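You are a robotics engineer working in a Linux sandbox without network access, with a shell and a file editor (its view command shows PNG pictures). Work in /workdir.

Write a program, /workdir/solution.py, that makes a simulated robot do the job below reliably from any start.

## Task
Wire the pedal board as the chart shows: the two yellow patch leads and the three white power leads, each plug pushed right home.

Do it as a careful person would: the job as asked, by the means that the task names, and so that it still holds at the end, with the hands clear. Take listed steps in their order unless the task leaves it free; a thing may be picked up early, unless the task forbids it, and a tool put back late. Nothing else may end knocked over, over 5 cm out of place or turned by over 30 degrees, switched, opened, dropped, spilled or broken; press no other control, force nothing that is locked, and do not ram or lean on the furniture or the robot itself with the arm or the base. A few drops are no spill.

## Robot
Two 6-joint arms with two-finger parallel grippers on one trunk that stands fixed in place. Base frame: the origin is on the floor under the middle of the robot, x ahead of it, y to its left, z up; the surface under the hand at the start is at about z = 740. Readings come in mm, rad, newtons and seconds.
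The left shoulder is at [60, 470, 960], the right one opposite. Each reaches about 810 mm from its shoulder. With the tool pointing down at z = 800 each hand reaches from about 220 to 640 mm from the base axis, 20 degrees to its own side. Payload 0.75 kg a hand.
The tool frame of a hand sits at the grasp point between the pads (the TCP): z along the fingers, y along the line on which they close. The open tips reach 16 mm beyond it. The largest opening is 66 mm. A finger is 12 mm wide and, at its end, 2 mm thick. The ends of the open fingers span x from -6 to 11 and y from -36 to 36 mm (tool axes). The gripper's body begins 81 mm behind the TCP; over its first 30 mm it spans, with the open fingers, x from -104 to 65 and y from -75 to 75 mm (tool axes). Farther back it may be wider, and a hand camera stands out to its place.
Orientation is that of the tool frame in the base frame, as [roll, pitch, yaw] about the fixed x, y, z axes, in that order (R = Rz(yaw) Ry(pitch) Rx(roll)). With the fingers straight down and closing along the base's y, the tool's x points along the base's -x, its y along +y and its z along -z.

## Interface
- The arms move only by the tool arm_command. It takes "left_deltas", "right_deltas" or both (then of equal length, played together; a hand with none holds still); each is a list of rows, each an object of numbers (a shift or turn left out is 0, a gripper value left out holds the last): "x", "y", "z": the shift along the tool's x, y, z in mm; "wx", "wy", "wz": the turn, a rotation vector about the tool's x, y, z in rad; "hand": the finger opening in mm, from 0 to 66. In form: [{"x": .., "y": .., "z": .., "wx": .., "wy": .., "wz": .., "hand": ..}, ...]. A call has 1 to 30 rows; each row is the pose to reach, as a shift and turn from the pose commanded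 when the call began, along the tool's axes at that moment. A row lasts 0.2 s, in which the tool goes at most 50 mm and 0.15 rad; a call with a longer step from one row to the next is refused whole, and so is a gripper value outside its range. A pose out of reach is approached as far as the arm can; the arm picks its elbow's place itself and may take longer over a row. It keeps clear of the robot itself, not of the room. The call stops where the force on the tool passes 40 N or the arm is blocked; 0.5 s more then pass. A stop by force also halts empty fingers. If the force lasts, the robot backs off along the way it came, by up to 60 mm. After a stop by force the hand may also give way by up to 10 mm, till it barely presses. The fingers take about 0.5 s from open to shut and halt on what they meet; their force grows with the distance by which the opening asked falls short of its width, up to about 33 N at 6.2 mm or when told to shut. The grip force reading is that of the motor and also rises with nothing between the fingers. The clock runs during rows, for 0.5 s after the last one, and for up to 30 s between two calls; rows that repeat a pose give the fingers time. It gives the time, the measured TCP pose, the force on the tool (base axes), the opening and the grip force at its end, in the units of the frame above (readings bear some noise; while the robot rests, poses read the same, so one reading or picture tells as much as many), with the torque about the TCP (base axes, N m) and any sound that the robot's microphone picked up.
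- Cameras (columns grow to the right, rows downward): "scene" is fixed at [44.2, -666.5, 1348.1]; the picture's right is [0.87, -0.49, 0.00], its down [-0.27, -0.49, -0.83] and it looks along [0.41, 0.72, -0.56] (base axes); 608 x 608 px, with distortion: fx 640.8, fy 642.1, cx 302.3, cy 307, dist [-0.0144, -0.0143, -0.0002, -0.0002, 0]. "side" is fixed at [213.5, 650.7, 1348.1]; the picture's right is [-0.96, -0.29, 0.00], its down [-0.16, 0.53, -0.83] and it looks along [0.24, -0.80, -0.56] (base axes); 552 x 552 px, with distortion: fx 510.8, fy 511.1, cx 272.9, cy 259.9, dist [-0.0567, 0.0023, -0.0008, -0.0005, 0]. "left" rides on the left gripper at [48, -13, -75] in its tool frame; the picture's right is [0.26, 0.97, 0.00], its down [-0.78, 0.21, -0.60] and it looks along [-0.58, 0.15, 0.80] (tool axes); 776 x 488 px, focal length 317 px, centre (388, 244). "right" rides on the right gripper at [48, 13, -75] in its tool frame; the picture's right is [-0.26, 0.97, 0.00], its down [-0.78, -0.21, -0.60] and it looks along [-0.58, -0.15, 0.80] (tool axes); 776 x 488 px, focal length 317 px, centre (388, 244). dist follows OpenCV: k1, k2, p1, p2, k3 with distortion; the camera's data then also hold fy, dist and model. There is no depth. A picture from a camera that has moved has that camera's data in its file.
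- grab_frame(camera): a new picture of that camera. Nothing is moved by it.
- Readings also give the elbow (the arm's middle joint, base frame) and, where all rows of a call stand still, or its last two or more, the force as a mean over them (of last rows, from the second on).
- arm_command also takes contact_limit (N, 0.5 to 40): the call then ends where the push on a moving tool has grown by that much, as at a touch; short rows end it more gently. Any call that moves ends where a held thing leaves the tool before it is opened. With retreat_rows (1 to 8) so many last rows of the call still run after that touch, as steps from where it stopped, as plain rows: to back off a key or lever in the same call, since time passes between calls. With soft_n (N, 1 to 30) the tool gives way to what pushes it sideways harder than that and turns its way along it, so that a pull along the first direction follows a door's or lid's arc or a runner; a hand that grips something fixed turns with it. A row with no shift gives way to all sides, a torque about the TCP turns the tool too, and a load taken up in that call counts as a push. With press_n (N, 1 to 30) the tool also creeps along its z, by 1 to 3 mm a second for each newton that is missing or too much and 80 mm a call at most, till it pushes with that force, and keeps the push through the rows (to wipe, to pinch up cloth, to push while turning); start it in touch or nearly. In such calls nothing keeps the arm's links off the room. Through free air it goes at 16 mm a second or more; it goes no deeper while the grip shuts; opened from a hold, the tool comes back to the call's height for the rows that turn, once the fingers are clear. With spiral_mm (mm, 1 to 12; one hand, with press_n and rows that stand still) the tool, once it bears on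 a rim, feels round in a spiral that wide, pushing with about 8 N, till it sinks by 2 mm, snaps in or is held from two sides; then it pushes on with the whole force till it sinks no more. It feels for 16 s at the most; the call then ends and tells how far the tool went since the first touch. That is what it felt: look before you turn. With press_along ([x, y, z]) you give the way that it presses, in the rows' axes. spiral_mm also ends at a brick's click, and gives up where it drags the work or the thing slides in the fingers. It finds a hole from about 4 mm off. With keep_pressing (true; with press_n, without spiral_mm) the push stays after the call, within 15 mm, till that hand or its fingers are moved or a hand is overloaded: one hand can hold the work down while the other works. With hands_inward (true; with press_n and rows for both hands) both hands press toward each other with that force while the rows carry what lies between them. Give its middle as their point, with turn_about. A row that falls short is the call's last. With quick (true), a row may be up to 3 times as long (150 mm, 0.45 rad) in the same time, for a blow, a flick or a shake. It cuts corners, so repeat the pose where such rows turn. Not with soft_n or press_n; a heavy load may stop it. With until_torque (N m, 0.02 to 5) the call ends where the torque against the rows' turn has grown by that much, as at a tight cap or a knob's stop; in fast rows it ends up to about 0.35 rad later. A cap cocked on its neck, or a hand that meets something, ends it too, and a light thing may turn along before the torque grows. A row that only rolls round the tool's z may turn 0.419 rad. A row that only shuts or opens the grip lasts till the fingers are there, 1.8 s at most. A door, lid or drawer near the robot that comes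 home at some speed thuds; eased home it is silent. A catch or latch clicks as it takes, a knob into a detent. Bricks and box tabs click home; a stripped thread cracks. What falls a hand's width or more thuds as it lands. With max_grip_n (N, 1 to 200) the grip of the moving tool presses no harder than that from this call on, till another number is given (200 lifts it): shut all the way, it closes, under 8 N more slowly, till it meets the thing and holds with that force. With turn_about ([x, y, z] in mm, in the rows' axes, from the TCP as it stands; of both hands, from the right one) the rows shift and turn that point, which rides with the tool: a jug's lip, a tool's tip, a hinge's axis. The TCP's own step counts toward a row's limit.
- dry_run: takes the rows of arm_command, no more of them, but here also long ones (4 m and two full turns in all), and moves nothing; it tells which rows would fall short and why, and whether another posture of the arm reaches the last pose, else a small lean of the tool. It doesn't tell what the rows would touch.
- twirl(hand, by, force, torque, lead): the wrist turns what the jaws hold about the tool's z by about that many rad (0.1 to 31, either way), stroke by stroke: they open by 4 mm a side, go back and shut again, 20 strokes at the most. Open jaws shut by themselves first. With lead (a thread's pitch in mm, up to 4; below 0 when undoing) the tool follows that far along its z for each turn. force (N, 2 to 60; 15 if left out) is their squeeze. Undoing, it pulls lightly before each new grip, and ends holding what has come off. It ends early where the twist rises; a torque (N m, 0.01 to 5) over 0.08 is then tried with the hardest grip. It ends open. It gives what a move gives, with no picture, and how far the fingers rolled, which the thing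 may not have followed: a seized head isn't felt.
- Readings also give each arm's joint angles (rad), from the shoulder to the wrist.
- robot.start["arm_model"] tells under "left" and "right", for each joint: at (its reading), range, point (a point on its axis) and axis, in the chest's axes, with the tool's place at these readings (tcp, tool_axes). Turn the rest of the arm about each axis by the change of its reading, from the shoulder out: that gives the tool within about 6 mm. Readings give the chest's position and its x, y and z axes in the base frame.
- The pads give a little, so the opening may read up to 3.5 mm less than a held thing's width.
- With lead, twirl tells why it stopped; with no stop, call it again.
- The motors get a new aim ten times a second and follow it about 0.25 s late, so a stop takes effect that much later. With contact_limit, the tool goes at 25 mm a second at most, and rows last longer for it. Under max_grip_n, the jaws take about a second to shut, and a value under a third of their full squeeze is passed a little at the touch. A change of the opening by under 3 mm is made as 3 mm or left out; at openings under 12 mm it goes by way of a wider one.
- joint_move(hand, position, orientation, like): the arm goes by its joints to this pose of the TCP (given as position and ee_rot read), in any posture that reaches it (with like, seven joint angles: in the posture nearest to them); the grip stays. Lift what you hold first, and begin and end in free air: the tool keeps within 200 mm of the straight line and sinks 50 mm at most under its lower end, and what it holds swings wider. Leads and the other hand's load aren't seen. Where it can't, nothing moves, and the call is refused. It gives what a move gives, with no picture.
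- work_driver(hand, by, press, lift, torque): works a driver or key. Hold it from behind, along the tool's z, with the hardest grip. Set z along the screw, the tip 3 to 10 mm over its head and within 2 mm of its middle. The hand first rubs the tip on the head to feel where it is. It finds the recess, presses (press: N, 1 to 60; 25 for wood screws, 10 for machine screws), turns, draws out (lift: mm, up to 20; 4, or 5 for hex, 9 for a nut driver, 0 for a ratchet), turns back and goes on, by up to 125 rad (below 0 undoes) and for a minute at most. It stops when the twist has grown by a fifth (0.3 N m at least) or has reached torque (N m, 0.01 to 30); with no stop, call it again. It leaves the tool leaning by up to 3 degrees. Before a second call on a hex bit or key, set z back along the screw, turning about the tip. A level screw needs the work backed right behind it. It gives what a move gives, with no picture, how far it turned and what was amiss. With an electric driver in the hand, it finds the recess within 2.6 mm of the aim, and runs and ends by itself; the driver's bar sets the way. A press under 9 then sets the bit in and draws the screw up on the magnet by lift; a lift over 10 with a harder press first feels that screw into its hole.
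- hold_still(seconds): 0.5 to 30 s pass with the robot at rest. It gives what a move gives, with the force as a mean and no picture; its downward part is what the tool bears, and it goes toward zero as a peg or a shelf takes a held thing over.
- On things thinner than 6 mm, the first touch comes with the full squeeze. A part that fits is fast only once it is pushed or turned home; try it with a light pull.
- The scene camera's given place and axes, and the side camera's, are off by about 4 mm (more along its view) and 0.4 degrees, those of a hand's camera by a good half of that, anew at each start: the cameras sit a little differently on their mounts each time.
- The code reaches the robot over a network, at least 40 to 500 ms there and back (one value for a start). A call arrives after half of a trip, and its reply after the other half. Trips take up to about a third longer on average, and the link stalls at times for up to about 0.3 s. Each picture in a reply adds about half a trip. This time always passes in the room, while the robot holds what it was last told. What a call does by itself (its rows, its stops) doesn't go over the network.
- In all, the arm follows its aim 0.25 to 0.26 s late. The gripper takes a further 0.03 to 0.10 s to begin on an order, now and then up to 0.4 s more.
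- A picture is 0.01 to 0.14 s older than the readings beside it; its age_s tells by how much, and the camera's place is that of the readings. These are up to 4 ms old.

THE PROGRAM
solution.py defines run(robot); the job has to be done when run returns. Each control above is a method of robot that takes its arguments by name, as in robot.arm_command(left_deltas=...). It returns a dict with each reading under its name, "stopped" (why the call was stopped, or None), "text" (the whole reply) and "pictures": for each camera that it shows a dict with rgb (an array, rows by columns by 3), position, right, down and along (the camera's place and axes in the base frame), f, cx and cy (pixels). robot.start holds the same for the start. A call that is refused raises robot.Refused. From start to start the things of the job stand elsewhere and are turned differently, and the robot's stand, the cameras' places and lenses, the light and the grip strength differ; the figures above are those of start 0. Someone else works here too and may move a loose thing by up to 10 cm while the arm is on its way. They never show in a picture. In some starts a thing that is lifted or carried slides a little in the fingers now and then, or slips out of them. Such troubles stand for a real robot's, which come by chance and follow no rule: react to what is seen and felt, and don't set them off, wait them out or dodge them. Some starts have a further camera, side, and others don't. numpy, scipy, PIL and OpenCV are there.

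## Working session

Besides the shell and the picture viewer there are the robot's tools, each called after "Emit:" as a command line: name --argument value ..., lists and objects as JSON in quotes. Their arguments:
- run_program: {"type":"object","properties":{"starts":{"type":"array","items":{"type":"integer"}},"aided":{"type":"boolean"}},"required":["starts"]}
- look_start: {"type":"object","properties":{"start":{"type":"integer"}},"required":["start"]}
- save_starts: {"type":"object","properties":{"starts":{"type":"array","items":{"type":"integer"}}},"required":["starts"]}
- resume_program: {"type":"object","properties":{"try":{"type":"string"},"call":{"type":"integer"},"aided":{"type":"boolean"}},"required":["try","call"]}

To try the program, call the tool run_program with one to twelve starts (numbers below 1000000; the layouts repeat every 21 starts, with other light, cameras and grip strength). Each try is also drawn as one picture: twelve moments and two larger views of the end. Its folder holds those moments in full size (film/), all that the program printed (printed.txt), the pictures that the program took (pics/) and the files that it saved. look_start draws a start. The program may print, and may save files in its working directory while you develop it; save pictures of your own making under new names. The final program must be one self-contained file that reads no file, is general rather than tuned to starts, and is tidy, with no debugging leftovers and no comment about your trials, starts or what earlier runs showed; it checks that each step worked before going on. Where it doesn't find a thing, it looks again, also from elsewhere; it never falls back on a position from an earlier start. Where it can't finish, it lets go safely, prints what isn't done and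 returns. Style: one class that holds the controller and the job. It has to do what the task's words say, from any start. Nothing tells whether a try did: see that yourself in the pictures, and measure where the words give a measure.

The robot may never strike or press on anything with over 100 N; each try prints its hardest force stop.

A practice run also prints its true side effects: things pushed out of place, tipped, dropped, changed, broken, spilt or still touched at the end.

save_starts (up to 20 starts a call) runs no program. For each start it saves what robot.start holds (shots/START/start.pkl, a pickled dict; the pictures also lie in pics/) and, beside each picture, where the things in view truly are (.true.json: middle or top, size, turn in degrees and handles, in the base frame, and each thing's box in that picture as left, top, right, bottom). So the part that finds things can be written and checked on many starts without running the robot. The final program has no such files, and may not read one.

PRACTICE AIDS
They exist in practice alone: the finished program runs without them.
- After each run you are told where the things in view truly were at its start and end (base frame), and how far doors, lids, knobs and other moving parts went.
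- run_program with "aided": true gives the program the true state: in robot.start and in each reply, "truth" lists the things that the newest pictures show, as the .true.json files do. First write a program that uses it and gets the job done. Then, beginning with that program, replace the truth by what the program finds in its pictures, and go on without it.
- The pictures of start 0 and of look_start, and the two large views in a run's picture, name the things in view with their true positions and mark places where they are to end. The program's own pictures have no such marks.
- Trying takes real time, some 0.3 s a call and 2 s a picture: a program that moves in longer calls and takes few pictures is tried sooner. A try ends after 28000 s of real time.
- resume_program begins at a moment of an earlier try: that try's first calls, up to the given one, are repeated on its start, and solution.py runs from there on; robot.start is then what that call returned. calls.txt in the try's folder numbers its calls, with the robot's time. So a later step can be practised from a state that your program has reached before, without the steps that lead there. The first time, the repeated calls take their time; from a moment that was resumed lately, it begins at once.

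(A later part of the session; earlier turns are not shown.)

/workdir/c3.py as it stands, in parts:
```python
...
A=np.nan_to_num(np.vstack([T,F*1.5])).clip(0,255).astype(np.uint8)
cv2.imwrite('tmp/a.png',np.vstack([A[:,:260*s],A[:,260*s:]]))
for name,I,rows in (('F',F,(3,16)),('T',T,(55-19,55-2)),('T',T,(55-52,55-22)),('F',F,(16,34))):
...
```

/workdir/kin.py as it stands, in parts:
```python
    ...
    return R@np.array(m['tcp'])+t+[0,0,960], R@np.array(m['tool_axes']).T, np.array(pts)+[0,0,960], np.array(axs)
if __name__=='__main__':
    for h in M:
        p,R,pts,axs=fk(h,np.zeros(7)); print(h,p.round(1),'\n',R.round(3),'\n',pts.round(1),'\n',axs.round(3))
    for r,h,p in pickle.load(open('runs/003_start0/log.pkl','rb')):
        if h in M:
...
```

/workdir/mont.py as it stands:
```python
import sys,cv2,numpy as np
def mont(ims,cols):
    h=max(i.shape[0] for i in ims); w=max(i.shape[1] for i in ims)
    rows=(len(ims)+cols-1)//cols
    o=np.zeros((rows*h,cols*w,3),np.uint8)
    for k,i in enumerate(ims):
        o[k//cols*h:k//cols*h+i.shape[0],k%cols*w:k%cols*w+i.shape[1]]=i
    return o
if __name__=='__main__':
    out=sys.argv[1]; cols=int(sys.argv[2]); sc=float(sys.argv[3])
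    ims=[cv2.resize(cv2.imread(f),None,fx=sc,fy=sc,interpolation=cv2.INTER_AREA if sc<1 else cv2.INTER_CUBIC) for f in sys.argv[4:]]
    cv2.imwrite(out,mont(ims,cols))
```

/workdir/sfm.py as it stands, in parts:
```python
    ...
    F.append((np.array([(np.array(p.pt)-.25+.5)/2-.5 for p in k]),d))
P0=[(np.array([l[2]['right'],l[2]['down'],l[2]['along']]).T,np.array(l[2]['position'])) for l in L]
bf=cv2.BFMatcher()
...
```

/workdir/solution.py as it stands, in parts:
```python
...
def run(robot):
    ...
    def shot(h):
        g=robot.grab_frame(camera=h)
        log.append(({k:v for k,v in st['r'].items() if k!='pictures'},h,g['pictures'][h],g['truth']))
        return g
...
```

```bash
cd /workdir; df -h . | tail -1; cat > trk.py <<'E'
import numpy as np,cv2
from scipy.spatial.transform import Rotation as Rot
TOP=24.6
BOXES={'FUZZ':(195,38.5,(200,45,40),('IN','9 V','OUT')),'POWER':(65,58,(50,50,52),('9 V','12 V','18 V')),
       'CHORUS':(-65,65,(60,150,70),('IN','18 V','OUT')),'DELAY':(-195,51,(45,90,185),('IN','12 V','OUT'))}
LABELS={'IN':(11.5,1.23,.1),'9 V':(18.3,1.23,-.2),'OUT':(26.1,1.045,.4),'12 V':(25.3,1.045,.2),'18 V':(25.3,1.045,.2)}
S=3.0
def frame(R=np.eye(3),p=(0,0,0)):
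    T=np.eye(4);T[:3,:3]=R;T[:3,3]=p;return T
def rot(w): return cv2.Rodrigues(np.asarray(w,float))[0]
def rotvec(R): return Rot.from_matrix(R).as_rotvec()
inv=np.linalg.inv
def word(text,w,h,thick):
    parts=[]
    for ch in text:
        g=np.zeros((120,140),np.uint8);cv2.putText(g,ch,(15,100),cv2.FONT_HERSHEY_SIMPLEX,3.2,255,thick,cv2.LINE_AA)
        if ch=='1': cv2.line(g,(33,98),(68,98),255,thick-2)
        x,y,a,b=cv2.boundingRect(g)
        parts+=[cv2.resize(g[y:y+b,x:x+a],(a,80)) if a else np.zeros((80,20),np.uint8),np.zeros((80,9),np.uint8)]
    g=cv2.resize(np.hstack(parts[:-1]),(round(w*S),round(h*S)),interpolation=cv2.INTER_AREA)
    return np.pad(g,int(2*S)).astype(np.float32)
def socket(jack,coloured):
    n=int(19*S);y,x=(np.mgrid[:n*4,:n*4]+.5)/4/S-n/S/2;r=np.hypot(x,y)
    if jack: g=((np.maximum(abs(y),abs(y)/2+abs(x)*.866)<6.85)&(r>3.7))*1.-.1*(r<3.7)
    else: g=(abs(r-3.65)<.35)*1.-.1*coloured*(r<6.2)
    return cv2.resize(g.astype(np.float32)*255,(n,n),interpolation=cv2.INTER_AREA)
RIGHT=np.array([0,-1.,0]);DOWNF=np.array([0,0,-1.]);DOWNT=np.array([-1.,0,0])
def landmarks():
    out=[]
    for name,(y,w,col,labels) in BOXES.items():
        out.append((name,np.array([36.3,y-.3,TOP]),DOWNT,word(name,w,20.8,25)))
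        for k,l in enumerate(labels):
            ys=y+40-40*k;lw,sc,dx=LABELS[l]
            out.append((name+' T '+l,np.array([10.7,ys-dx,TOP]),DOWNT,word(l,lw*sc,8.7*sc+.4,12)))
            out.append((name+' F '+l,np.array([0,ys-dx,15.8]),DOWNF,word(l,lw,8.7,12)))
            out.append((name+' S '+l,np.array([0,ys,0.]),DOWNF,socket('V' not in l,name!='POWER')))
    return out
LM=landmarks()
F=317.2;CC=np.array([387.5,243.5])
def project(cam,P):
    Y=(P-cam[:3,3])@cam[:3,:3];return F*Y[...,:2]/np.maximum(Y[...,2:],1)+CC
def rectify(img,cam,c,u,v,w,h,s):
    K=np.array([[F,0,CC[0]],[0,F,CC[1]],[0,0,1]])
    o=c-u*(w-1)/2/s-v*(h-1)/2/s
    H=K@cam[:3,:3].T@np.c_[u/s,v/s,o-cam[:3,3]]
    return cv2.warpPerspective(img,H,(w,h),flags=cv2.INTER_LINEAR|cv2.WARP_INVERSE_MAP)
def match(gray,cam,reach):
    out=[]
    for name,c,v,t in LM:
        h,w=t.shape
        cs=c+np.array([[1,1],[1,-1],[-1,1],[-1,-1]])*[w/S/2-1,h/S/2-1]@np.array([RIGHT,v])
        uv=project(cam,cs);d=cam[:3,3]-c;dist=np.linalg.norm(d);facing=np.cross(v,RIGHT)@d/dist
        if facing<.2 or (uv<0).any() or (uv>[775,487]).any(): continue
        m=int(reach*S)
        I=rectify(gray,cam,c,RIGHT,v,w+2*m,h+2*m,S)
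        px=dist/F*S
        tb=cv2.GaussianBlur(t,(0,0),.7*px,sigmaY=.7*px/max(facing,.3))
        r=cv2.matchTemplate(I,tb,cv2.TM_CCOEFF_NORMED);_,val,_,(x,y)=cv2.minMaxLoc(r)
        if val<.6 or not(0<x<2*m and 0<y<2*m) or I[y:y+h,x:x+w].std()<3: continue
        sub=lambda a:(a[0]-a[2])/2/(a[0]-2*a[1]+a[2]-1e-9)
        dx=(x+sub(r[y,x-1:x+2])-m)/S;dy=(y+sub(r[y-1:y+2,x])-m)/S
        out.append((name,c,project(cam,c+dx*RIGHT+dy*v),val,(dx,dy)))
    return out
def pnp(cam0,ms,sr=.06,st=10,scale=3):
    P=np.array([m[1] for m in ms]);uv=np.array([m[2] for m in ms]);cam=cam0.copy();x=np.zeros(6)
    pw=np.r_[[sr**-2]*3,[st**-2]*3]
    for it in range(12):
        D=P-cam[:3,3];Y=D@cam[:3,:3];r=project(cam,P)-uv;e=np.linalg.norm(r,axis=1)
        s=max(.8,scale*.7**it);w=1/(1+(e/s)**2)**2/.3**2
        Jp=np.zeros((len(r),2,3));Jp[:,0,0]=Jp[:,1,1]=F/Y[:,2];Jp[:,:,2]=-F*Y[:,:2]/Y[:,2:]**2
        JX=Jp@cam[:3,:3].T;J=np.concatenate([np.cross(JX,D[:,None]),-JX],2)
        A=np.einsum('n,nij,nik->jk',w,J,J)
        x=x-np.linalg.solve(A+np.diag(pw),np.einsum('n,nij,ni->j',w,J,r)+pw*x)
        cam=frame(rot(x[:3])@cam0[:3,:3],cam0[:3,3]+x[3:])
    return cam,e,A
def track(rgb,cam,reaches=(6,2.5)):
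    g=rgb.min(2).astype(np.float32);c0=cam
    for reach in reaches:
        ms=match(g,cam,reach)
        if len(ms)<3: return cam,ms,np.array([]),None
        cam,e,A=pnp(cam,ms,scale=reach*2)
    return cam,ms,e,A
def box_template(name,s):
    y,w,col,labels=BOXES[name];t=np.full((int(62*S),int(130*S),3),45,np.float32);t[:,int(7*S):int(123*S)]=col
    for n,c,v,g in LM:
        if v is DOWNT and abs(c[1]-y)<60:
            h,w=g.shape;r=int((62-c[0])*S-h/2);k=int((y-c[1]+65)*S-w/2);a=g[...,None]/255
            t[r:r+h,k:k+w]=t[r:r+h,k:k+w]*(1-a)+235*a
    return cv2.GaussianBlur(cv2.resize(t,None,fx=s/S,fy=s/S,interpolation=cv2.INTER_AREA),(0,0),1)
def search(rgb,cam,ztop=810):
    s=.5;c=np.array([570,30,ztop]);w,h=450,150;hyp=[]
    img=cv2.GaussianBlur(rgb,(0,0),1).astype(np.float32)
    T={n:box_template(n,s) for n in BOXES}
    for yaw in np.radians(np.arange(-20,21,5)):
        R=rot([0,0,yaw]);I=rectify(img,cam,c,R@RIGHT,R@DOWNT,w,h,s)
        for n,t in T.items():
            r=cv2.matchTemplate(I,t,cv2.TM_CCOEFF_NORMED);_,v,_,(x,y)=cv2.minMaxLoc(r)
            p=c+R@RIGHT*(x+(t.shape[1]-w)/2)/s+R@DOWNT*(y+(t.shape[0]-h)/2)/s
            hyp.append((v,n,frame(R,p-R@[31,BOXES[n][0],TOP])))
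    hyp.sort(key=lambda a:-a[0]);best=None
    for v,n,B in hyp[:5]:
        res=track(rgb,inv(B)@cam,(10,6,3,2));k=(res[2]<1).sum()
        if best is None or k>best[0]: best=(k,v,n,B,res)
    return best
def campose(p): return frame(Rot.from_matrix(np.array([p['right'],p['down'],p['along']]).T).as_matrix(),p['position'])
if __name__=='__main__':
    import pickle,time
    for s in range(26):
        d=pickle.load(open(f'shots/{s}/start.pkl','rb'))
        for h in('left','right'):
            p=d['pictures'][h];t=time.time();k,v,n,B,(cam,ms,e,A)=search(p['rgb'],campose(p))
            Bw=campose(p)@inv(cam)
            print(s,h,k,len(ms),round(v,2),n,Bw[:3,3].round(0),np.degrees(rotvec(Bw[:3,:3])).round(1),np.median(e).round(2),round(time.time()-t,2))
E
python3 trk.py
```

```text
/dev/vda        252G  1.7G   80G   3% /
0 left 14 14 0.87 FUZZ [526. -34. 793.] [ 0.2  0.9 -1.4] 0.11 5.57
0 right 18 18 0.94 CHORUS [522. -26. 786.] [-0.   1.4  1.6] 0.14 5.48
1 left 18 18 0.9 POWER [504. -17. 784.] [1.9 0.7 4.7] 0.19 5.28
1 right 14 14 0.87 DELAY [479. -10. 790.] [1.7 3.3 8.4] 0.16 4.26
2 left 19 19 0.93 POWER [508.   7. 777.] [1.7 2.  1. ] 0.17 5.25
2 right 19 19 0.86 DELAY [505. -21. 769.] [-1.7  4.3  2.3] 0.12 4.54
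3 left 20 20 0.94 POWER [495. -25. 786.] [ 0.3  2.  -0.1] 0.18 4.77
3 right 12 12 0.88 DELAY [498. -31. 791.] [-0.9  0.2  0.4] 0.17 5.21
4 left 27 27 0.9 FUZZ [490. 162. 770.] [ 3.3  3.6 -8.4] 0.23 4.44
4 right 15 15 0.86 DELAY [529. 122. 783.] [ -2.3  -0.7 -11.5] 0.16 4.26
5 left 19 19 0.93 POWER [530.  85. 793.] [-1.4 -0.5  5. ] 0.13 4.66
5 right 18 18 0.9 CHORUS [528. 101. 792.] [-0.8 -1.5  4.5] 0.13 4.88
6 left 17 17 0.88 FUZZ [537. -52. 791.] [-2.1  0.6  2.5] 0.14 4.67
6 right 18 18 0.94 CHORUS [519. -52. 787.] [-2.5  0.3  3.1] 0.12 5.34
7 left 19 19 0.9 FUZZ [508.  74. 780.] [ 0.7  2.2 -7.6] 0.16 4.29
7 right 18 18 0.92 CHORUS [509.  74. 780.] [ 1.7  3.3 -7.2] 0.12 4.8
8 left 13 13 0.86 FUZZ [520. -18. 790.] [-2.7  4.2  4.2] 0.17 4.52
8 right 18 18 0.92 CHORUS [511. -20. 786.] [-0.9  1.4  1.8] 0.15 5.59
9 left 12 12 0.91 FUZZ [508. 164. 794.] [-1.4  0.6  0.1] 0.16 3.99
9 right 17 17 0.85 CHORUS [519. 149. 793.] [-2.2 -3.2 -4.6] 0.13 4.53
10 left 11 11 0.9 FUZZ [511. 106. 800.] [-2.8 -0.2 -1.1] 0.17 4.22
10 right 15 15 0.87 DELAY [497. 114. 780.] [ 1.2  4.1 -4.6] 0.12 4.33
11 left 12 12 0.9 FUZZ [525. 110. 787.] [-0.8  3.6  0.3] 0.22 4.36
11 right 17 17 0.92 DELAY [530.  94. 786.] [-0.7  0.9 -5.6] 0.16 4.39
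12 left 19 19 0.92 POWER [534.   6. 787.] [-0.5  0.7  6.4] 0.14 5.46
12 right 15 15 0.9 DELAY [508.  -0. 781.] [-0.1  2.2  3.9] 0.13 4.57
13 left 0 0 0.55 POWER [566.   5. 785.] [ 0. -0. 20.] nan 2.14
13 right 16 16 0.81 DELAY [546.  80. 778.] [-4.   0.7  5.1] 0.13 4.3
14 left 17 17 0.9 POWER [546. 128. 789.] [-3.7  3.1 -0.5] 0.16 4.92
14 right 12 12 0.88 DELAY [550. 145. 782.] [ 0.2  1.7 -1.6] 0.1 4.81
15 left 19 19 0.9 POWER [529. -35. 781.] [2.  1.  0.8] 0.15 4.41
15 right 18 18 0.93 CHORUS [532. -65. 792.] [-2.  -1.  -1.1] 0.12 5.16
16 left 14 14 0.7 FUZZ [526. 151. 798.] [-3.8  5.1 -1. ] 0.19 3.56
16 right 10 10 0.88 DELAY [544. 165. 789.] [ 0.5 -0.4 -4.5] 0.11 3.98
17 left 17 17 0.88 FUZZ [513.  -9. 779.] [-0.1  3.5 -3.7] 0.13 4.45
17 right 15 15 0.87 DELAY [542. -19. 791.] [-0.9 -1.3 -3.7] 0.12 5.2
18 left 0 0 0.54 CHORUS [654. 472. 785.] [  0.  -0. -10.] nan 2.56
18 right 16 16 0.87 DELAY [567. 129. 790.] [-0.6  0.2  3.6] 0.09 4.84
19 left 18 18 0.92 POWER [540.  67. 794.] [ 0.8 -1.2  0.1] 0.13 4.61
19 right 7 7 0.69 DELAY [524.  77. 798.] [ 3.3  2.7 -1.6] 0.19 3.66
20 left 16 16 0.88 FUZZ [496. -49. 786.] [-0.9  1.6 -1.4] 0.15 4.02
20 right 20 20 0.94 CHORUS [500. -41. 784.] [-0.6  1.   1.6] 0.13 4.54
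21 left 16 16 0.88 POWER [529. -33. 789.] [ 0.5 -0.1 -1.4] 0.15 4.3
21 right 15 15 0.88 DELAY [515. -25. 787.] [-0.   1.3  1.7] 0.12 5.3
22 left 22 22 0.92 POWER [509. -14. 784.] [2.  0.8 5.2] 0.16 5.23
22 right 10 10 0.85 DELAY [481. -10. 787.] [1.4 2.6 8.2] 0.12 3.97
23 left 19 19 0.92 POWER [502.   5. 779.] [2.  2.3 0.5] 0.19 4.79
23 right 15 15 0.85 DELAY [502. -14. 776.] [-0.9  5.3  2.2] 0.16 5.31
24 left 20 20 0.91 POWER [498. -25. 786.] [0.3 2.  0.1] 0.16 6.01
24 right 17 17 0.86 DELAY [500. -25. 788.] [-0.4  0.2  0.6] 0.21 4.17
25 left 28 28 0.89 POWER [487. 162. 769.] [ 3.1  4.1 -8.5] 0.27 4.28
25 right 16 16 0.85 DELAY [527. 116. 782.] [ -2.3  -0.7 -11.9] 0.14 4.23
numpy/_core/fromnumeric.py:3860: RuntimeWarning: Mean of empty slice.
  return _methods._mean(a, axis=axis, dtype=dtype,
numpy/_core/_methods.py:144: RuntimeWarning: invalid value encountered in scalar divide
  ret = ret.dtype.type(ret / rcount)
```

```bash
cd /workdir; cat > p1.py <<'E'
import cProfile,pstats,pickle,cv2,time
from trk import *
d=pickle.load(open('shots/2/start.pkl','rb'));p=d['pictures']['left']
print(cv2.getNumThreads())
for n in (2,1):
    cv2.setNumThreads(n);t=time.time();search(p['rgb'],campose(p));print(time.time()-t,time.process_time())
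cProfile.run("search(p['rgb'],campose(p))",'tmp/prof');pstats.Stats('tmp/prof').sort_stats('tottime').print_stats(6)
E
python3 p1.py | tail -20
cat > solution.py <<'E'
import numpy as np, pickle, time, os, sys
from scipy.spatial.transform import Rotation as Rot
def pose(r,h):
    return np.array(r[h+'_position'],float), Rot.from_euler('xyz',r[h+'_ee_rot']).as_matrix()
DOWN=np.diag([-1.,1,-1])
def ori(tilt,yaw=0,roll=0):
    return Rot.from_euler('ZXY',[yaw,roll,-tilt],degrees=True).as_matrix()@DOWN
def run(robot):
    M=robot.start['arm_model']
    def fk(h,q):
        m=M[h]; R=np.eye(3); t=np.zeros(3)
        for i in (0,1,3,4,5,6):
            a=np.array(m['axis'][i]); p=np.array(m['point'][i])
            Ri=Rot.from_rotvec(a/np.linalg.norm(a)*(q[i]-m['at'][i])).as_matrix()
            t=R@(p-Ri@p)+t; R=R@Ri
        return R@np.array(m['tcp'])+t+[0,0,960], Rot.from_matrix(R@np.array(m['tool_axes']).T).as_matrix()
    st={'r':robot.start}
    cmd={h:pose(robot.start,h) for h in('left','right')}
    log=[]
    def go(h,p,R,hand=None,step=25,tag=None,extra=0):
        p0,R0=cmd[h]
        d=R0.T@(np.array(p)-p0); w=Rot.from_matrix(R0.T@R).as_rotvec()
        n=int(max(np.linalg.norm(d)/step,np.linalg.norm(w)/0.1,1)+0.999)
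        rows=[dict(zip(['x','y','z','wx','wy','wz'],map(float,np.r_[d,w]*min(1,(i+1)/n)))) for i in range(n+extra)]
        if hand is not None:
            for r in rows: r['hand']=hand
        r=robot.arm_command(**{h+'_deltas':rows}); st['r']=r
        cmd[h]=(np.array(p,float),R)
        log.append(dict(h=h,tag=tag,cmd=cmd[h],r={k:v for k,v in r.items() if k not in('pictures','truth')}))
        return r
    def shot(h):
        log[-1]['pic']=robot.grab_frame(camera=h)['pictures'][h]
    h='left'
    go('right',[330,-400,1000],DOWN,66)
    go(h,[450,150,860],ori(40),66,extra=2); shot(h)
    q0=np.array(st['r'][h+'_joint angles'])
    for j in (0,1,3,4,5,6):
        seq=[4,8,12,16,20,24,20,16,12,8,4,0,-4,-8,-12,-16,-20,-24,-16,-8,0]
        for k,a in enumerate(seq):
            q=q0.copy(); q[j]+=a*1e-3*(1 if j<4 else 1.5)
            go(h,*fk(h,q),tag=(j,q))
            if k in (2,5,8,11,14,17,20): shot(h)
    pickle.dump((M,log),open('log.pkl','wb'))
E
```

```text
2
6.700721502304077 7.69145774
5.611732482910156 13.299423251
Fri Dec 25 19:59:06 2026    tmp/prof

         156748 function calls in 5.535 seconds

   Ordered by: internal time
   List reduced from 117 to 6 due to restriction <6>

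   ncalls  tottime  percall  cumtime  percall filename:lineno(function)
      836    4.681    0.006    4.681    0.006 {matchTemplate}
      809    0.158    0.000    0.158    0.000 {warpPerspective}
     2590    0.096    0.000    0.096    0.000 {method 'reduce' of 'numpy.ufunc' objects}
       20    0.088    0.004    3.306    0.165 /workdir/trk.py:47(match)
      805    0.079    0.000    0.079    0.000 {GaussianBlur}
```

Emit:
run_program --starts '[2]'

```text
start 2: the program ran to its end; ended at 143 s after 171 calls; force stops 0; side effects: none; picture: runs/005_start2/film.png
truly, at the start (base frame, mm): yellow patch lead middle [308.0, 115.0, 743.0]; yellow patch plug middle [420.0, 131.0, 747.0], turned 86.0 degrees; yellow patch plug middle [417.0, 83.0, 747.0], turned 86.0 degrees; yellow patch lead middle [255.0, -135.0, 743.0]; yellow patch plug middle [366.0, -111.0, 747.0], turned 90.0 degrees; yellow patch plug middle [366.0, -159.0, 747.0], turned 90.0 degrees; white power lead middle [330.0, 210.0, 742.0]; white power plug middle [439.0, 241.0, 745.0], turned 94.0 degrees; white power plug middle [442.0, 193.0, 745.0], turned 94.0 degrees; white power lead middle [315.0, -15.0, 742.0]; white power plug middle [426.0, 7.0, 745.0], turned 89.0 degrees; white power plug middle [425.0, -41.0, 745.0], turned 89.0 degrees; white power lead middle [295.0, -275.0, 742.0]; white power plug middle [406.0, -254.0, 745.0], turned 88.0 degrees; white power plug middle [404.0, -302.0, 745.0], turned 88.0 degrees; red-tipped pole piece middle [330.0, 355.0, 754.0], turned -90.0 degrees
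truly, at the end (base frame, mm): yellow patch lead middle [308.0, 115.0, 743.0]; yellow patch plug middle [420.0, 131.0, 747.0], turned 86.0 degrees; yellow patch plug middle [417.0, 83.0, 747.0], turned 86.0 degrees; yellow patch lead middle [255.0, -135.0, 743.0]; yellow patch plug middle [366.0, -111.0, 747.0], turned 90.0 degrees; yellow patch plug middle [366.0, -159.0, 747.0], turned 90.0 degrees; white power lead middle [330.0, 210.0, 742.0]; white power plug middle [439.0, 241.0, 745.0], turned 94.0 degrees; white power plug middle [442.0, 193.0, 745.0], turned 94.0 degrees; white power lead middle [315.0, -15.0, 742.0]; white power plug middle [426.0, 7.0, 745.0], turned 89.0 degrees; white power plug middle [425.0, -41.0, 745.0], turned 89.0 degrees; white power lead middle [295.0, -275.0, 742.0]; white power plug middle [406.0, -254.0, 745.0], turned 88.0 degrees; white power plug middle [404.0, -302.0, 745.0], turned 88.0 degrees; pedal board middle [570.0, 7.0, 782.0], turned -86.0 degrees
truly, parts that move: brown flat box left front ear turns from 90 (shut) to 0 (open) degrees: -0 at the start, -0 to -0 on the way, -0 at the end
```

```bash
cd /workdir; cat > a1.py <<'E'
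import pickle,numpy as np
from trk import *
import kin
np.set_printoptions(linewidth=200,suppress=True,precision=1)
M,log=pickle.load(open('runs/005_start2/log.pkl','rb'))
A=[0,1,3,4,5,6]
def jac(h,q):
    p,R,pts,ax=kin.fk(h,q,M);return np.r_[ax[A].T,np.cross(ax[A],p-pts[A]).T],frame(R,p)
l0=log[1];q0=np.array(l0['r']['left_joint angles'])
k,v,n,B,(cam0,ms,e,_)=search(l0['pic']['rgb'],campose(l0['pic']));print(k)
Bw=campose(l0['pic'])@inv(cam0)
J,T0=jac('left',q0);mount=inv(T0)@campose(l0['pic'])
for l in log[2:]:
    j,q=l['tag'];r=l['r'];qr=np.array(r['left_joint angles'])
    w=np.r_[r['left_moment'],np.array(r['left_contact_force'])/1000];tau=J.T@w
    s='j%d cmd %5.1f read %s tau %s'%(j,(q[j]-q0[j])*1e3,((qr-q0)*1e3)[A],np.array2string(tau,precision=2))
    if 'pic' in l:
        cam,ms,e,_=track(l['pic']['rgb'],inv(Bw)@campose(l['pic']),(4,2))
        T=Bw@cam@inv(mount);d=np.r_[rotvec(T[:3,:3]@T0[:3,:3].T),T[:3,3]-T0[:3,3]]
        s+=' true %s'%(np.linalg.solve(J,d)*1e3)
    print(s)
E
python3 a1.py
```

```text
3
j0 cmd   4.0 read [ 4.  2. -4.  5.  2.  0.] tau [-0.13 -0.2   0.89  0.15  0.58 -0.01]
j0 cmd   8.0 read [ 4.  2. -4.  7.  0. -2.] tau [-0.2   0.37  1.17  0.18  0.5  -0.03]
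j0 cmd  12.0 read [ 7.  2. -4.  7.  0. -2.] tau [-0.02 -0.07  0.12 -0.02  0.15 -0.04] true [ 6.   0.3 -4.6 10.8 -3.1 -6. ]
j0 cmd  16.0 read [12.  2. -4.  8.  0. -4.] tau [ 0.14  0.31  0.47  0.09  0.14 -0.02]
j0 cmd  20.0 read [18.  2. -4.  8.  0. -4.] tau [ 0.    0.13 -0.34 -0.14 -0.14 -0.05]
j0 cmd  24.0 read [19.  2. -4. 10.  0. -5.] tau [ 0.72 -0.04 -0.13  0.09 -0.17  0.02] true [17.9  0.5 -4.9 16.7 -1.1 -9.7]
j0 cmd  20.0 read [19.  2. -4. 10. -1. -5.] tau [ 0.38 -0.29 -0.77 -0.09 -0.23  0.04]
j0 cmd  16.0 read [19.  2. -4.  8. -3. -5.] tau [-0.2   0.1   0.5   0.13  0.15  0.02]
j0 cmd  12.0 read [16.  2. -4.  8.  2. -5.] tau [-0.2   0.11  0.36  0.1   0.06  0.04] true [15.   0.9 -4.9 14.5  0.8 -8.2]
j0 cmd   8.0 read [11.  2. -4.  8.  2. -5.] tau [ 0.23  0.37  0.52  0.11  0.08 -0.04]
j0 cmd   4.0 read [ 5.  2. -4. 10.  2. -7.] tau [ 0.06  0.02  0.03 -0.05  0.12 -0.03]
j0 cmd   0.0 read [ 0.  2. -4. 10.  0. -9.] tau [-0.24  0.03 -0.08 -0.05  0.12  0.  ] true [ -1.    0.5  -3.8  11.9  -3.9 -12.1]
j0 cmd  -4.0 read [-2.  2. -4. 12.  0. -9.] tau [-0.35  0.15 -0.23 -0.12 -0.1  -0.02]
j0 cmd  -8.0 read [-7.  2. -4. 12.  0. -9.] tau [ 0.04 -0.35 -0.27 -0.08  0.   -0.02]
j0 cmd -12.0 read [-12.   2.  -4.  12.  -1. -11.] tau [-0.09 -0.14 -0.45 -0.12 -0.02 -0.01] true [-14.8  -0.2  -1.    7.7  -8.6  -9.4]
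j0 cmd -16.0 read [-14.   2.  -4.  15.  -1. -11.] tau [-0.29 -0.09  0.32 -0.02  0.2  -0.02]
j0 cmd -20.0 read [-21.   2.  -4.  17.  -1. -11.] tau [ 0.37 -0.08 -0.09  0.05 -0.06  0.02]
j0 cmd -24.0 read [-26.   2.  -4.  17.  -3. -12.] tau [ 0.44 -0.09 -0.47 -0.02 -0.21  0.03] true [-28.6  -0.7   1.    5.7 -11.6  -5.1]
j0 cmd -16.0 read [-21.   2.  -4.  15.  -3. -11.] tau [ 0.47 -0.27  0.36  0.1   0.03 -0.04]
j0 cmd  -8.0 read [-9.  2. -4.  1. -3.  7.] tau [ 0.12 -0.55 -0.21  0.01 -0.07  0.05]
j0 cmd   0.0 read [-2.  2. -4. 10.  2. -7.] tau [-0.05  0.1   0.34 -0.01  0.08 -0.06] true [-3.8  0.6 -2.6 11.7 -1.4 -9. ]
j1 cmd   4.0 read [-2.  2. -4. 12.  4. -9.] tau [-0.23 -0.26 -0.05 -0.02  0.07  0.03]
j1 cmd   8.0 read [ 0.  2. -4.  7.  4.  0.] tau [-0.08 -0.7  -0.34 -0.06  0.08  0.02]
j1 cmd  12.0 read [ 0.  7. -4.  0.  2.  7.] tau [ 0.18 -0.64 -0.09 -0.    0.21 -0.01] true [-2.1  6.2 -0.4 -3.  -3.1  7.9]
j1 cmd  16.0 read [ 0.  9. -4. -6.  0. 10.] tau [-0.4  -0.34 -0.13 -0.04  0.24  0.03]
j1 cmd  20.0 read [ 0. 14. -4.  5.  2.  3.] tau [-0.45 -0.02  0.68 -0.02  0.36 -0.08]
j1 cmd  24.0 read [ 0. 18. -4.  3.  2.  5.] tau [ 0.35 -0.35  0.18  0.1   0.06  0.03] true [-0.9 16.4  1.9 -3.9 -2.4 14.6]
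j1 cmd  20.0 read [ 0. 20. -4.  7.  2.  2.] tau [-0.01 -0.3  -0.19 -0.01  0.04  0.02]
j1 cmd  16.0 read [ 0. 20. -4.  7.  2.  0.] tau [-0.28 -0.28  0.11 -0.04  0.19 -0.  ]
j1 cmd  12.0 read [ 0. 20. -4.  8.  2. -2.] tau [ 0.53  0.27 -0.37  0.   -0.39 -0.  ] true [ 0.2 17.2  1.2 -0.3 -0.3  9. ]
j1 cmd   8.0 read [ 0. 20. -4.  8.  2. -2.] tau [ 0.1   0.63  0.48  0.1  -0.06 -0.02]
j1 cmd   4.0 read [ 0. 20. -5. 15.  4. -7.] tau [ 0.6   1.12  0.24  0.21 -0.27  0.04]
j1 cmd   0.0 read [ 0. 20. -5. 12.  2. -4.] tau [ 0.48  0.68 -0.11  0.03 -0.34 -0.02] true [-1.7 15.   1.8  5.7 -5.1  1.1]
j1 cmd  -4.0 read [  0.  20.  -5.  19.   2. -12.] tau [ 0.41  0.66 -0.04  0.02 -0.35 -0.03]
j1 cmd  -8.0 read [ 0. 16. -5.  8.  4. -5.] tau [-0.05  1.6   0.48  0.14 -0.32  0.01]
j1 cmd -12.0 read [ 0.  9. -5.  5.  4.  5.] tau [ 0.52  0.47 -0.79 -0.05 -0.63  0.04] true [-0.3  7.6 -3.   1.5  1.   8.6]
j1 cmd -16.0 read [ 0.  6. -5. 10.  4. -5.] tau [ 0.18  1.47  0.21  0.09 -0.43 -0.01]
j1 cmd -20.0 read [ 0. -1. -5.  7.  4.  2.] tau [ 0.16  0.37 -0.88 -0.13 -0.48  0.02]
j1 cmd -24.0 read [ 0. -3. -5.  7.  4.  2.] tau [ 0.28  0.83 -0.46 -0.13 -0.54 -0.05] true [-1.7 -4.9 -4.8  8.6 -0.6 -1.1]
j1 cmd -16.0 read [ 0. -5. -5.  7.  4. -4.] tau [ 0.27  0.52 -0.4  -0.03 -0.31  0.  ]
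j1 cmd  -8.0 read [ 0. -5. -4. 12.  2. -5.] tau [-0.13 -0.49 -0.38 -0.16 -0.08 -0.04]
j1 cmd   0.0 read [ 0. -5. -4.  3.  2.  5.] tau [-0.08 -0.32 -0.19 -0.03  0.09  0.03] true [-1.9 -5.7 -3.8  7.6 -3.4 -8. ]
j3 cmd   4.0 read [ 0. -5. -4.  7.  2. -5.] tau [ 0.53 -0.86 -0.65 -0.07 -0.08  0.01]
j3 cmd   8.0 read [ 0. -5.  5.  0. -1.  5.] tau [ 0.2  -0.32 -0.13 -0.03 -0.06 -0.04]
j3 cmd  12.0 read [ 0. -5.  7. -2. -1.  9.] tau [ 0.19 -0.53 -0.78 -0.09 -0.27  0.06] true [-2.4 -6.2  8.6 -1.3 -8.1  4.7]
j3 cmd  16.0 read [ 0. -3.  7.  7. -1.  0.] tau [-0.04 -0.38 -0.44 -0.14 -0.17 -0.03]
j3 cmd  20.0 read [ 0. -3. 14.  3. -1.  5.] tau [ 0.02 -0.71 -0.92 -0.11 -0.22  0.07]
j3 cmd  24.0 read [ 0. -3. 17.  1. -1.  9.] tau [-0.38 -0.38 -0.5  -0.11  0.07  0.05] true [-1.2 -6.7 23.9 -9.1 -7.7 16.3]
j3 cmd  20.0 read [ 0. -3. 19.  1. -1.  9.] tau [-0.34 -0.04  0.55  0.03  0.29 -0.04]
j3 cmd  16.0 read [ 0. -3. 17.  8.  0. -2.] tau [-0.42 -0.26  0.58  0.06  0.37 -0.  ]
j3 cmd  12.0 read [ 0. -3. 12. 12.  4. -7.] tau [-0.14 -0.19  0.3   0.08  0.23  0.02] true [-0.7 -5.5 16.   0.1 -2.2  6.1]
j3 cmd   8.0 read [ 0. -3. 12.  7.  4.  0.] tau [-0.02  0.39  0.8   0.16  0.3  -0.02]
j3 cmd   4.0 read [ 0. -3.  5. 14.  4. -9.] tau [-0.17  0.3   0.84  0.11  0.27 -0.03]
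j3 cmd   0.0 read [ 0. -3.  3. 12.  4. -5.] tau [-0.32  0.29  1.11  0.2   0.52 -0.  ] true [-1.7 -4.3  3.4 13.6 -1.2 -7.4]
j3 cmd  -4.0 read [ 0. -1. -4. 14.  4. -7.] tau [-0.08  0.24  0.99  0.19  0.31  0.  ]
j3 cmd  -8.0 read [ 0. -1. -4. 12.  4. -2.] tau [-0.71 -0.28  0.85  0.11  0.62  0.03]
j3 cmd -12.0 read [ 0. -1. -7. 12.  2. -4.] tau [-0.48  0.58  1.1   0.22  0.55  0.03] true [-0.7 -2.5 -7.4 13.6 -0.6 -5.6]
j3 cmd -16.0 read [  0.  -1. -12.  14.   2. -12.] tau [0.01 0.12 0.76 0.18 0.27 0.  ]
j3 cmd -20.0 read [  0.  -1. -18.  14.   2. -11.] tau [ 0.15  0.42  1.03  0.22  0.24 -0.02]
j3 cmd -24.0 read [  0.  -1. -19.  14.   2. -11.] tau [-0.36  0.35  0.95  0.15  0.38 -0.03] true [ -1.4  -1.4 -22.5  19.1  -1.3 -16.8]
j3 cmd -16.0 read [  0.  -1. -21.   3.   0.   3.] tau [-0.16 -0.32 -0.33 -0.05  0.08  0.04]
j3 cmd  -8.0 read [  0.  -1. -16.   1.   0.   7.] tau [ 0.57 -0.61 -0.98 -0.11 -0.44  0.02]
j3 cmd   0.0 read [  0.  -1. -11.   8.   0.  -7.] tau [ 0.21 -0.46 -0.83 -0.16 -0.23  0.01] true [ -1.7  -2.2 -11.7  13.5  -3.  -12.6]
j4 cmd   6.0 read [  0.  -1.  -7.  15.   0. -11.] tau [-0.24 -0.29 -0.79 -0.24 -0.13 -0.01]
j4 cmd  12.0 read [ 0. -1. -7. 15.  0.  2.] tau [ 0.21 -0.37 -0.35 -0.05 -0.2  -0.02]
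j4 cmd  18.0 read [ 0. -1. -7. 24.  0. -4.] tau [ 0.16  0.26  0.33  0.06  0.05 -0.03] true [-1.2 -1.9 -8.3 27.8 -1.3 -6.3]
j4 cmd  24.0 read [  0.  -1.  -7.  36.   0. -14.] tau [-0.24 -0.12 -0.05 -0.08  0.08 -0.01]
j4 cmd  30.0 read [ 0. -1. -7. 38.  0. -5.] tau [ 0.24 -0.06  0.21  0.1  -0.04  0.  ]
j4 cmd  36.0 read [  0.  -1.  -7.  47.   2. -12.] tau [-0.3   0.31  0.13 -0.04  0.03 -0.02] true [ -1.   -2.5  -5.9  48.3  -1.6 -11.5]
j4 cmd  30.0 read [  0.  -1.  -7.  52.   2. -16.] tau [-0.44  0.4   0.73  0.07  0.27 -0.02]
j4 cmd  24.0 read [ 0. -1. -7. 33.  2.  3.] tau [ 0.1  -0.54 -0.54 -0.05 -0.07  0.05]
j4 cmd  18.0 read [ 0. -1. -7. 24.  2. -2.] tau [-0.36 -0.19  0.35 -0.03  0.26 -0.04] true [ -0.3  -0.8  -8.9  31.8   1.5 -10.9]
j4 cmd  12.0 read [  0.  -1.  -7.  31.   2. -12.] tau [-0.54  0.31  0.86  0.1   0.36 -0.01]
j4 cmd   6.0 read [ 0. -1. -7. 17.  0. -2.] tau [-0.33 -0.08 -0.11 -0.01  0.01  0.03]
j4 cmd   0.0 read [ 0.  0. -7.  3.  0.  2.] tau [ 0.47 -1.08 -1.15 -0.14 -0.25  0.04] true [-2.  -0.7 -8.7  8.3 -1.8 -5.4]
j4 cmd  -6.0 read [ 0.  0. -5. -2.  0.  2.] tau [ 0.09 -0.37 -0.49 -0.06 -0.06  0.03]
j4 cmd -12.0 read [ 0.  0. -5. -4.  0.  2.] tau [ 0.09 -0.17 -0.37 -0.04 -0.05  0.03]
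j4 cmd -18.0 read [ 0.  0. -5. -7.  0.  2.] tau [ 0.03 -0.08 -0.34 -0.02 -0.11  0.04] true [-2.5 -1.4 -5.9 -3.9 -5.  -4.7]
j4 cmd -24.0 read [  0.   0.  -5. -11.   0.  -5.] tau [-0.03 -0.07 -0.21  0.   -0.    0.05]
j4 cmd -30.0 read [ -2.   0.  -5. -11.   0.  -9.] tau [ 0.06 -0.51 -0.69 -0.09 -0.12  0.07]
j4 cmd -36.0 read [ -2.   0.  -5. -32.  -1.  -2.] tau [-0.34 -0.48 -0.25 -0.02  0.05  0.07] true [ -3.   -1.2  -5.3 -27.3  -6.1  -8.3]
j4 cmd -24.0 read [ -2.   0.  -5. -21.   0.  -9.] tau [-0.43  0.01  0.08 -0.02  0.08  0.  ]
j4 cmd -12.0 read [-2.  0. -5.  1.  0. -9.] tau [-0.24  0.23  0.41  0.07  0.19  0.02]
j4 cmd   0.0 read [-2.  0. -5.  0.  0. -5.] tau [ 0.2  -0.5  -1.09 -0.2  -0.37  0.02] true [-2.8 -1.2 -4.   0.4 -4.2 -7. ]
j5 cmd   6.0 read [-2.  0. -4.  0.  0.  2.] tau [-0.14 -0.39 -0.75 -0.22 -0.27 -0.03]
j5 cmd  12.0 read [-2.  0. -4.  5.  4. -5.] tau [ 0.09  0.11 -0.19 -0.06 -0.24 -0.04]
j5 cmd  18.0 read [-2.  0. -2.  1.  9.  3.] tau [ 0.05 -0.34 -0.54 -0.17 -0.24 -0.03] true [-2.4 -1.8  0.4  2.5  4.6 -2. ]
j5 cmd  24.0 read [-2.  0. -2.  7. 18.  0.] tau [ 0.36 -0.27 -0.43  0.01 -0.33  0.04]
j5 cmd  30.0 read [-2.  0.  0.  3. 18.  2.] tau [ 0.48  0.04 -0.5  -0.   -0.4   0.03]
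j5 cmd  36.0 read [-2.  0.  0. 14. 30. -9.] tau [-0.25  0.48  0.69  0.09  0.14 -0.03] true [-1.4 -1.8  4.4  3.  23.9 -0.1]
j5 cmd  30.0 read [-2.  0.  0. 14. 30. -9.] tau [-0.11  0.9   1.    0.18  0.14 -0.01]
j5 cmd  24.0 read [-2.  0.  0.  7. 25. -5.] tau [ 0.08  0.58  0.26  0.11 -0.03  0.01]
j5 cmd  18.0 read [-2.  0.  0.  7. 25. -5.] tau [ 0.06 -0.33 -0.04  0.04  0.11  0.06] true [-2.4 -2.7  5.3 -3.1 17.2  2.6]
j5 cmd  12.0 read [-2.  0.  0.  5. 14. -2.] tau [-0.28 -0.04 -0.03 -0.    0.18  0.01]
j5 cmd   6.0 read [-2.  0.  0.  7. 12. -2.] tau [ 0.1   0.61  0.93  0.19  0.23 -0.03]
j5 cmd   0.0 read [-2.  0.  0.  7.  4. -2.] tau [ 0.09 -0.32 -0.11 -0.    0.12  0.03] true [-2.6 -1.3  0.6  5.9 -0.8 -2.7]
j5 cmd  -6.0 read [0. 0. 0. 1. 0. 2.] tau [-0.27  0.47  0.51  0.03  0.26 -0.02]
j5 cmd -12.0 read [  0.   0.   0.   1. -12.   3.] tau [ 0.06 -0.   -0.22  0.02 -0.03  0.05]
j5 cmd -18.0 read [  0.   0.   0.   3. -12.  -2.] tau [ 0.15 -0.45 -0.14 -0.06  0.14 -0.02] true [ -3.3  -1.3  -1.5  10.3 -16.5 -10. ]
j5 cmd -24.0 read [  0.   0.   0.   1. -24.   2.] tau [-0.06 -0.44 -0.31 -0.05  0.1   0.03]
j5 cmd -30.0 read [  0.   0.  -2.   1. -24.   2.] tau [-0.58  0.35  0.99  0.07  0.54 -0.05]
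j5 cmd -36.0 read [  0.   0.  -2.   3. -35.  -4.] tau [-0.29 -0.06 -0.45 -0.09 -0.01  0.03] true [ -3.1  -1.2  -3.2  13.3 -40.5 -13. ]
j5 cmd -24.0 read [  0.   0.  -2.   0. -31.   5.] tau [ 0.02 -0.09 -0.66 -0.12 -0.35  0.01]
j5 cmd -12.0 read [  0.   0.  -2.   5. -14.  -5.] tau [-0.38  0.01  0.49  0.02  0.19 -0.02]
j5 cmd   0.0 read [ 0.  0. -2.  5. -5. -5.] tau [-0.15  0.23  0.22  0.07 -0.04  0.01] true [-3.  -0.9 -1.7  9.2 -8.8 -9.5]
j6 cmd   6.0 read [ 0.  0. -2.  5. -5. -5.] tau [-0.13 -0.07  0.2   0.01  0.06 -0.02]
j6 cmd  12.0 read [ 0.  0. -2.  7. -1.  7.] tau [-0.01 -0.25  0.04  0.04 -0.01  0.02]
j6 cmd  18.0 read [ 0.  0. -2.  7. -1. 12.] tau [ 0.16  0.16  0.42  0.06  0.1  -0.04] true [-3.5 -1.2 -1.2  9.8 -6.6  6.4]
j6 cmd  24.0 read [ 0.  0. -2.  1. -1. 26.] tau [-0.2  -0.48  0.05  0.02  0.14  0.03]
j6 cmd  30.0 read [ 0.  0. -2.  1. -1. 26.] tau [ 0.19  0.02  0.24  0.03  0.11 -0.04]
j6 cmd  36.0 read [ 0.  0. -4.  3. -1. 26.] tau [-0.16  0.19  0.18  0.01  0.09 -0.01] true [-2.9  0.1 -5.2 11.5 -2.7 17.4]
j6 cmd  30.0 read [-2.  0. -4.  3. -1. 26.] tau [ 0.3  -0.58 -0.43 -0.07 -0.11 -0.  ]
j6 cmd  24.0 read [-2.  0. -4.  5. -1. 26.] tau [ 0.25  0.04  0.08  0.03 -0.03 -0.02]
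j6 cmd  18.0 read [-2.  0. -4.  3. -1. 21.] tau [ 0.43 -0.03 -0.14  0.09 -0.16  0.04] true [-2.6  0.2 -4.3  7.9 -3.5 15.6]
j6 cmd  12.0 read [-2.  0. -4.  3. -1. 17.] tau [ 0.56  0.12  0.28  0.19 -0.05  0.04]
j6 cmd   6.0 read [-2.  0. -4.  3. -1. 12.] tau [-0.14  0.05  0.2   0.12  0.08  0.06]
j6 cmd   0.0 read [-2.  0. -4.  0. -1. 12.] tau [ 0.41 -0.42 -0.64 -0.05 -0.23  0.01] true [-2.2  0.3 -3.3  0.9 -4.  10.5]
j6 cmd  -6.0 read [-2.  2. -4.  8. -1. -7.] tau [-0.18  0.08  0.24 -0.01  0.08 -0.03]
j6 cmd -12.0 read [ -2.   2.  -4.   8.  -1. -12.] tau [-0.1  -0.28 -0.22  0.   -0.    0.06]
j6 cmd -18.0 read [ -2.   2.  -4.   8.  -1. -16.] tau [ 0.27 -0.05 -0.1   0.09 -0.09  0.05] true [ -2.8   0.1  -2.6   8.5  -5.1 -17.7]
j6 cmd -24.0 read [ -2.   2.  -4.   8.  -1. -23.] tau [ 0.11 -0.28 -0.2   0.08 -0.04  0.07]
j6 cmd -30.0 read [ -2.   2.  -4.   8.  -1. -28.] tau [-0.28  0.15  0.22  0.07  0.13  0.04]
j6 cmd -36.0 read [ -2.   2.  -4.   8.  -1. -35.] tau [ 0.29  0.12  0.05  0.08 -0.06  0.02] true [ -2.4  -0.3  -0.6   3.6  -6.3 -32.1]
j6 cmd -24.0 read [ -2.   2.  -4.  12.  -1. -38.] tau [ 0.3  -0.26  0.06  0.01  0.02 -0.01]
j6 cmd -12.0 read [ -2.   2.  -4.   3.  -1. -12.] tau [-0.36 -0.22  0.1   0.01  0.13  0.03]
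j6 cmd   0.0 read [-2.  2. -4.  3. -1. -9.] tau [ 0.05 -0.29 -0.23 -0.1   0.01 -0.04] true [ -3.2   0.1  -3.1   4.5  -5.2 -11.8]
```

```bash
cd /workdir; cat > c5.py <<'E'
import pickle,numpy as np,cv2
from trk import *
from mont import mont
np.set_printoptions(linewidth=200,suppress=True,precision=2)
L=pickle.load(open('runs/003_start0/log.pkl','rb'))
k,v,n,B,(cam,ms,e,_)=search(L[0][2]['rgb'],campose(L[0][2]));Bw=campose(L[0][2])@inv(cam)
cams=[]
for i in (0,1,2,3):
    p=L[i][2];cam,ms,e,_=track(p['rgb'],inv(Bw)@campose(p),(6,3,2));Bw=campose(p)@inv(cam);print(i,len(ms),np.median(e),cam[:3,3]);cams.append(cam)
ims=[]
for i in (0,1,2):
    I=rectify(L[i][2]['rgb'],cams[i],np.array([-80,165,-41.]),RIGHT,DOWNT,1800,900,9)[...,::-1].copy()
    for y in range(0,900,45): cv2.putText(I,'%d'%(-30-y/9),(0,y+4),0,.4,(0,255,255));I[y,30:1800:10]=(0,255,255)
    for x in range(0,1800,90): cv2.putText(I,'%d'%(265-x/9),(x-10,12),0,.4,(0,255,255));I[::10,x]=(0,255,255)
    ims.append(I)
cv2.imwrite('tmp/a.png',np.vstack(ims[1:]))
E
python3 c5.py
```

```text
0 13 0.17433290837131 [-195.11  143.54  238.14]
1 10 0.1422803423889732 [-154.23  176.48  161.74]
2 10 0.15904996005402547 [-121.31  177.49  114.69]
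3 4 0.13110054218893435 [-89.88 176.74  85.74]
```

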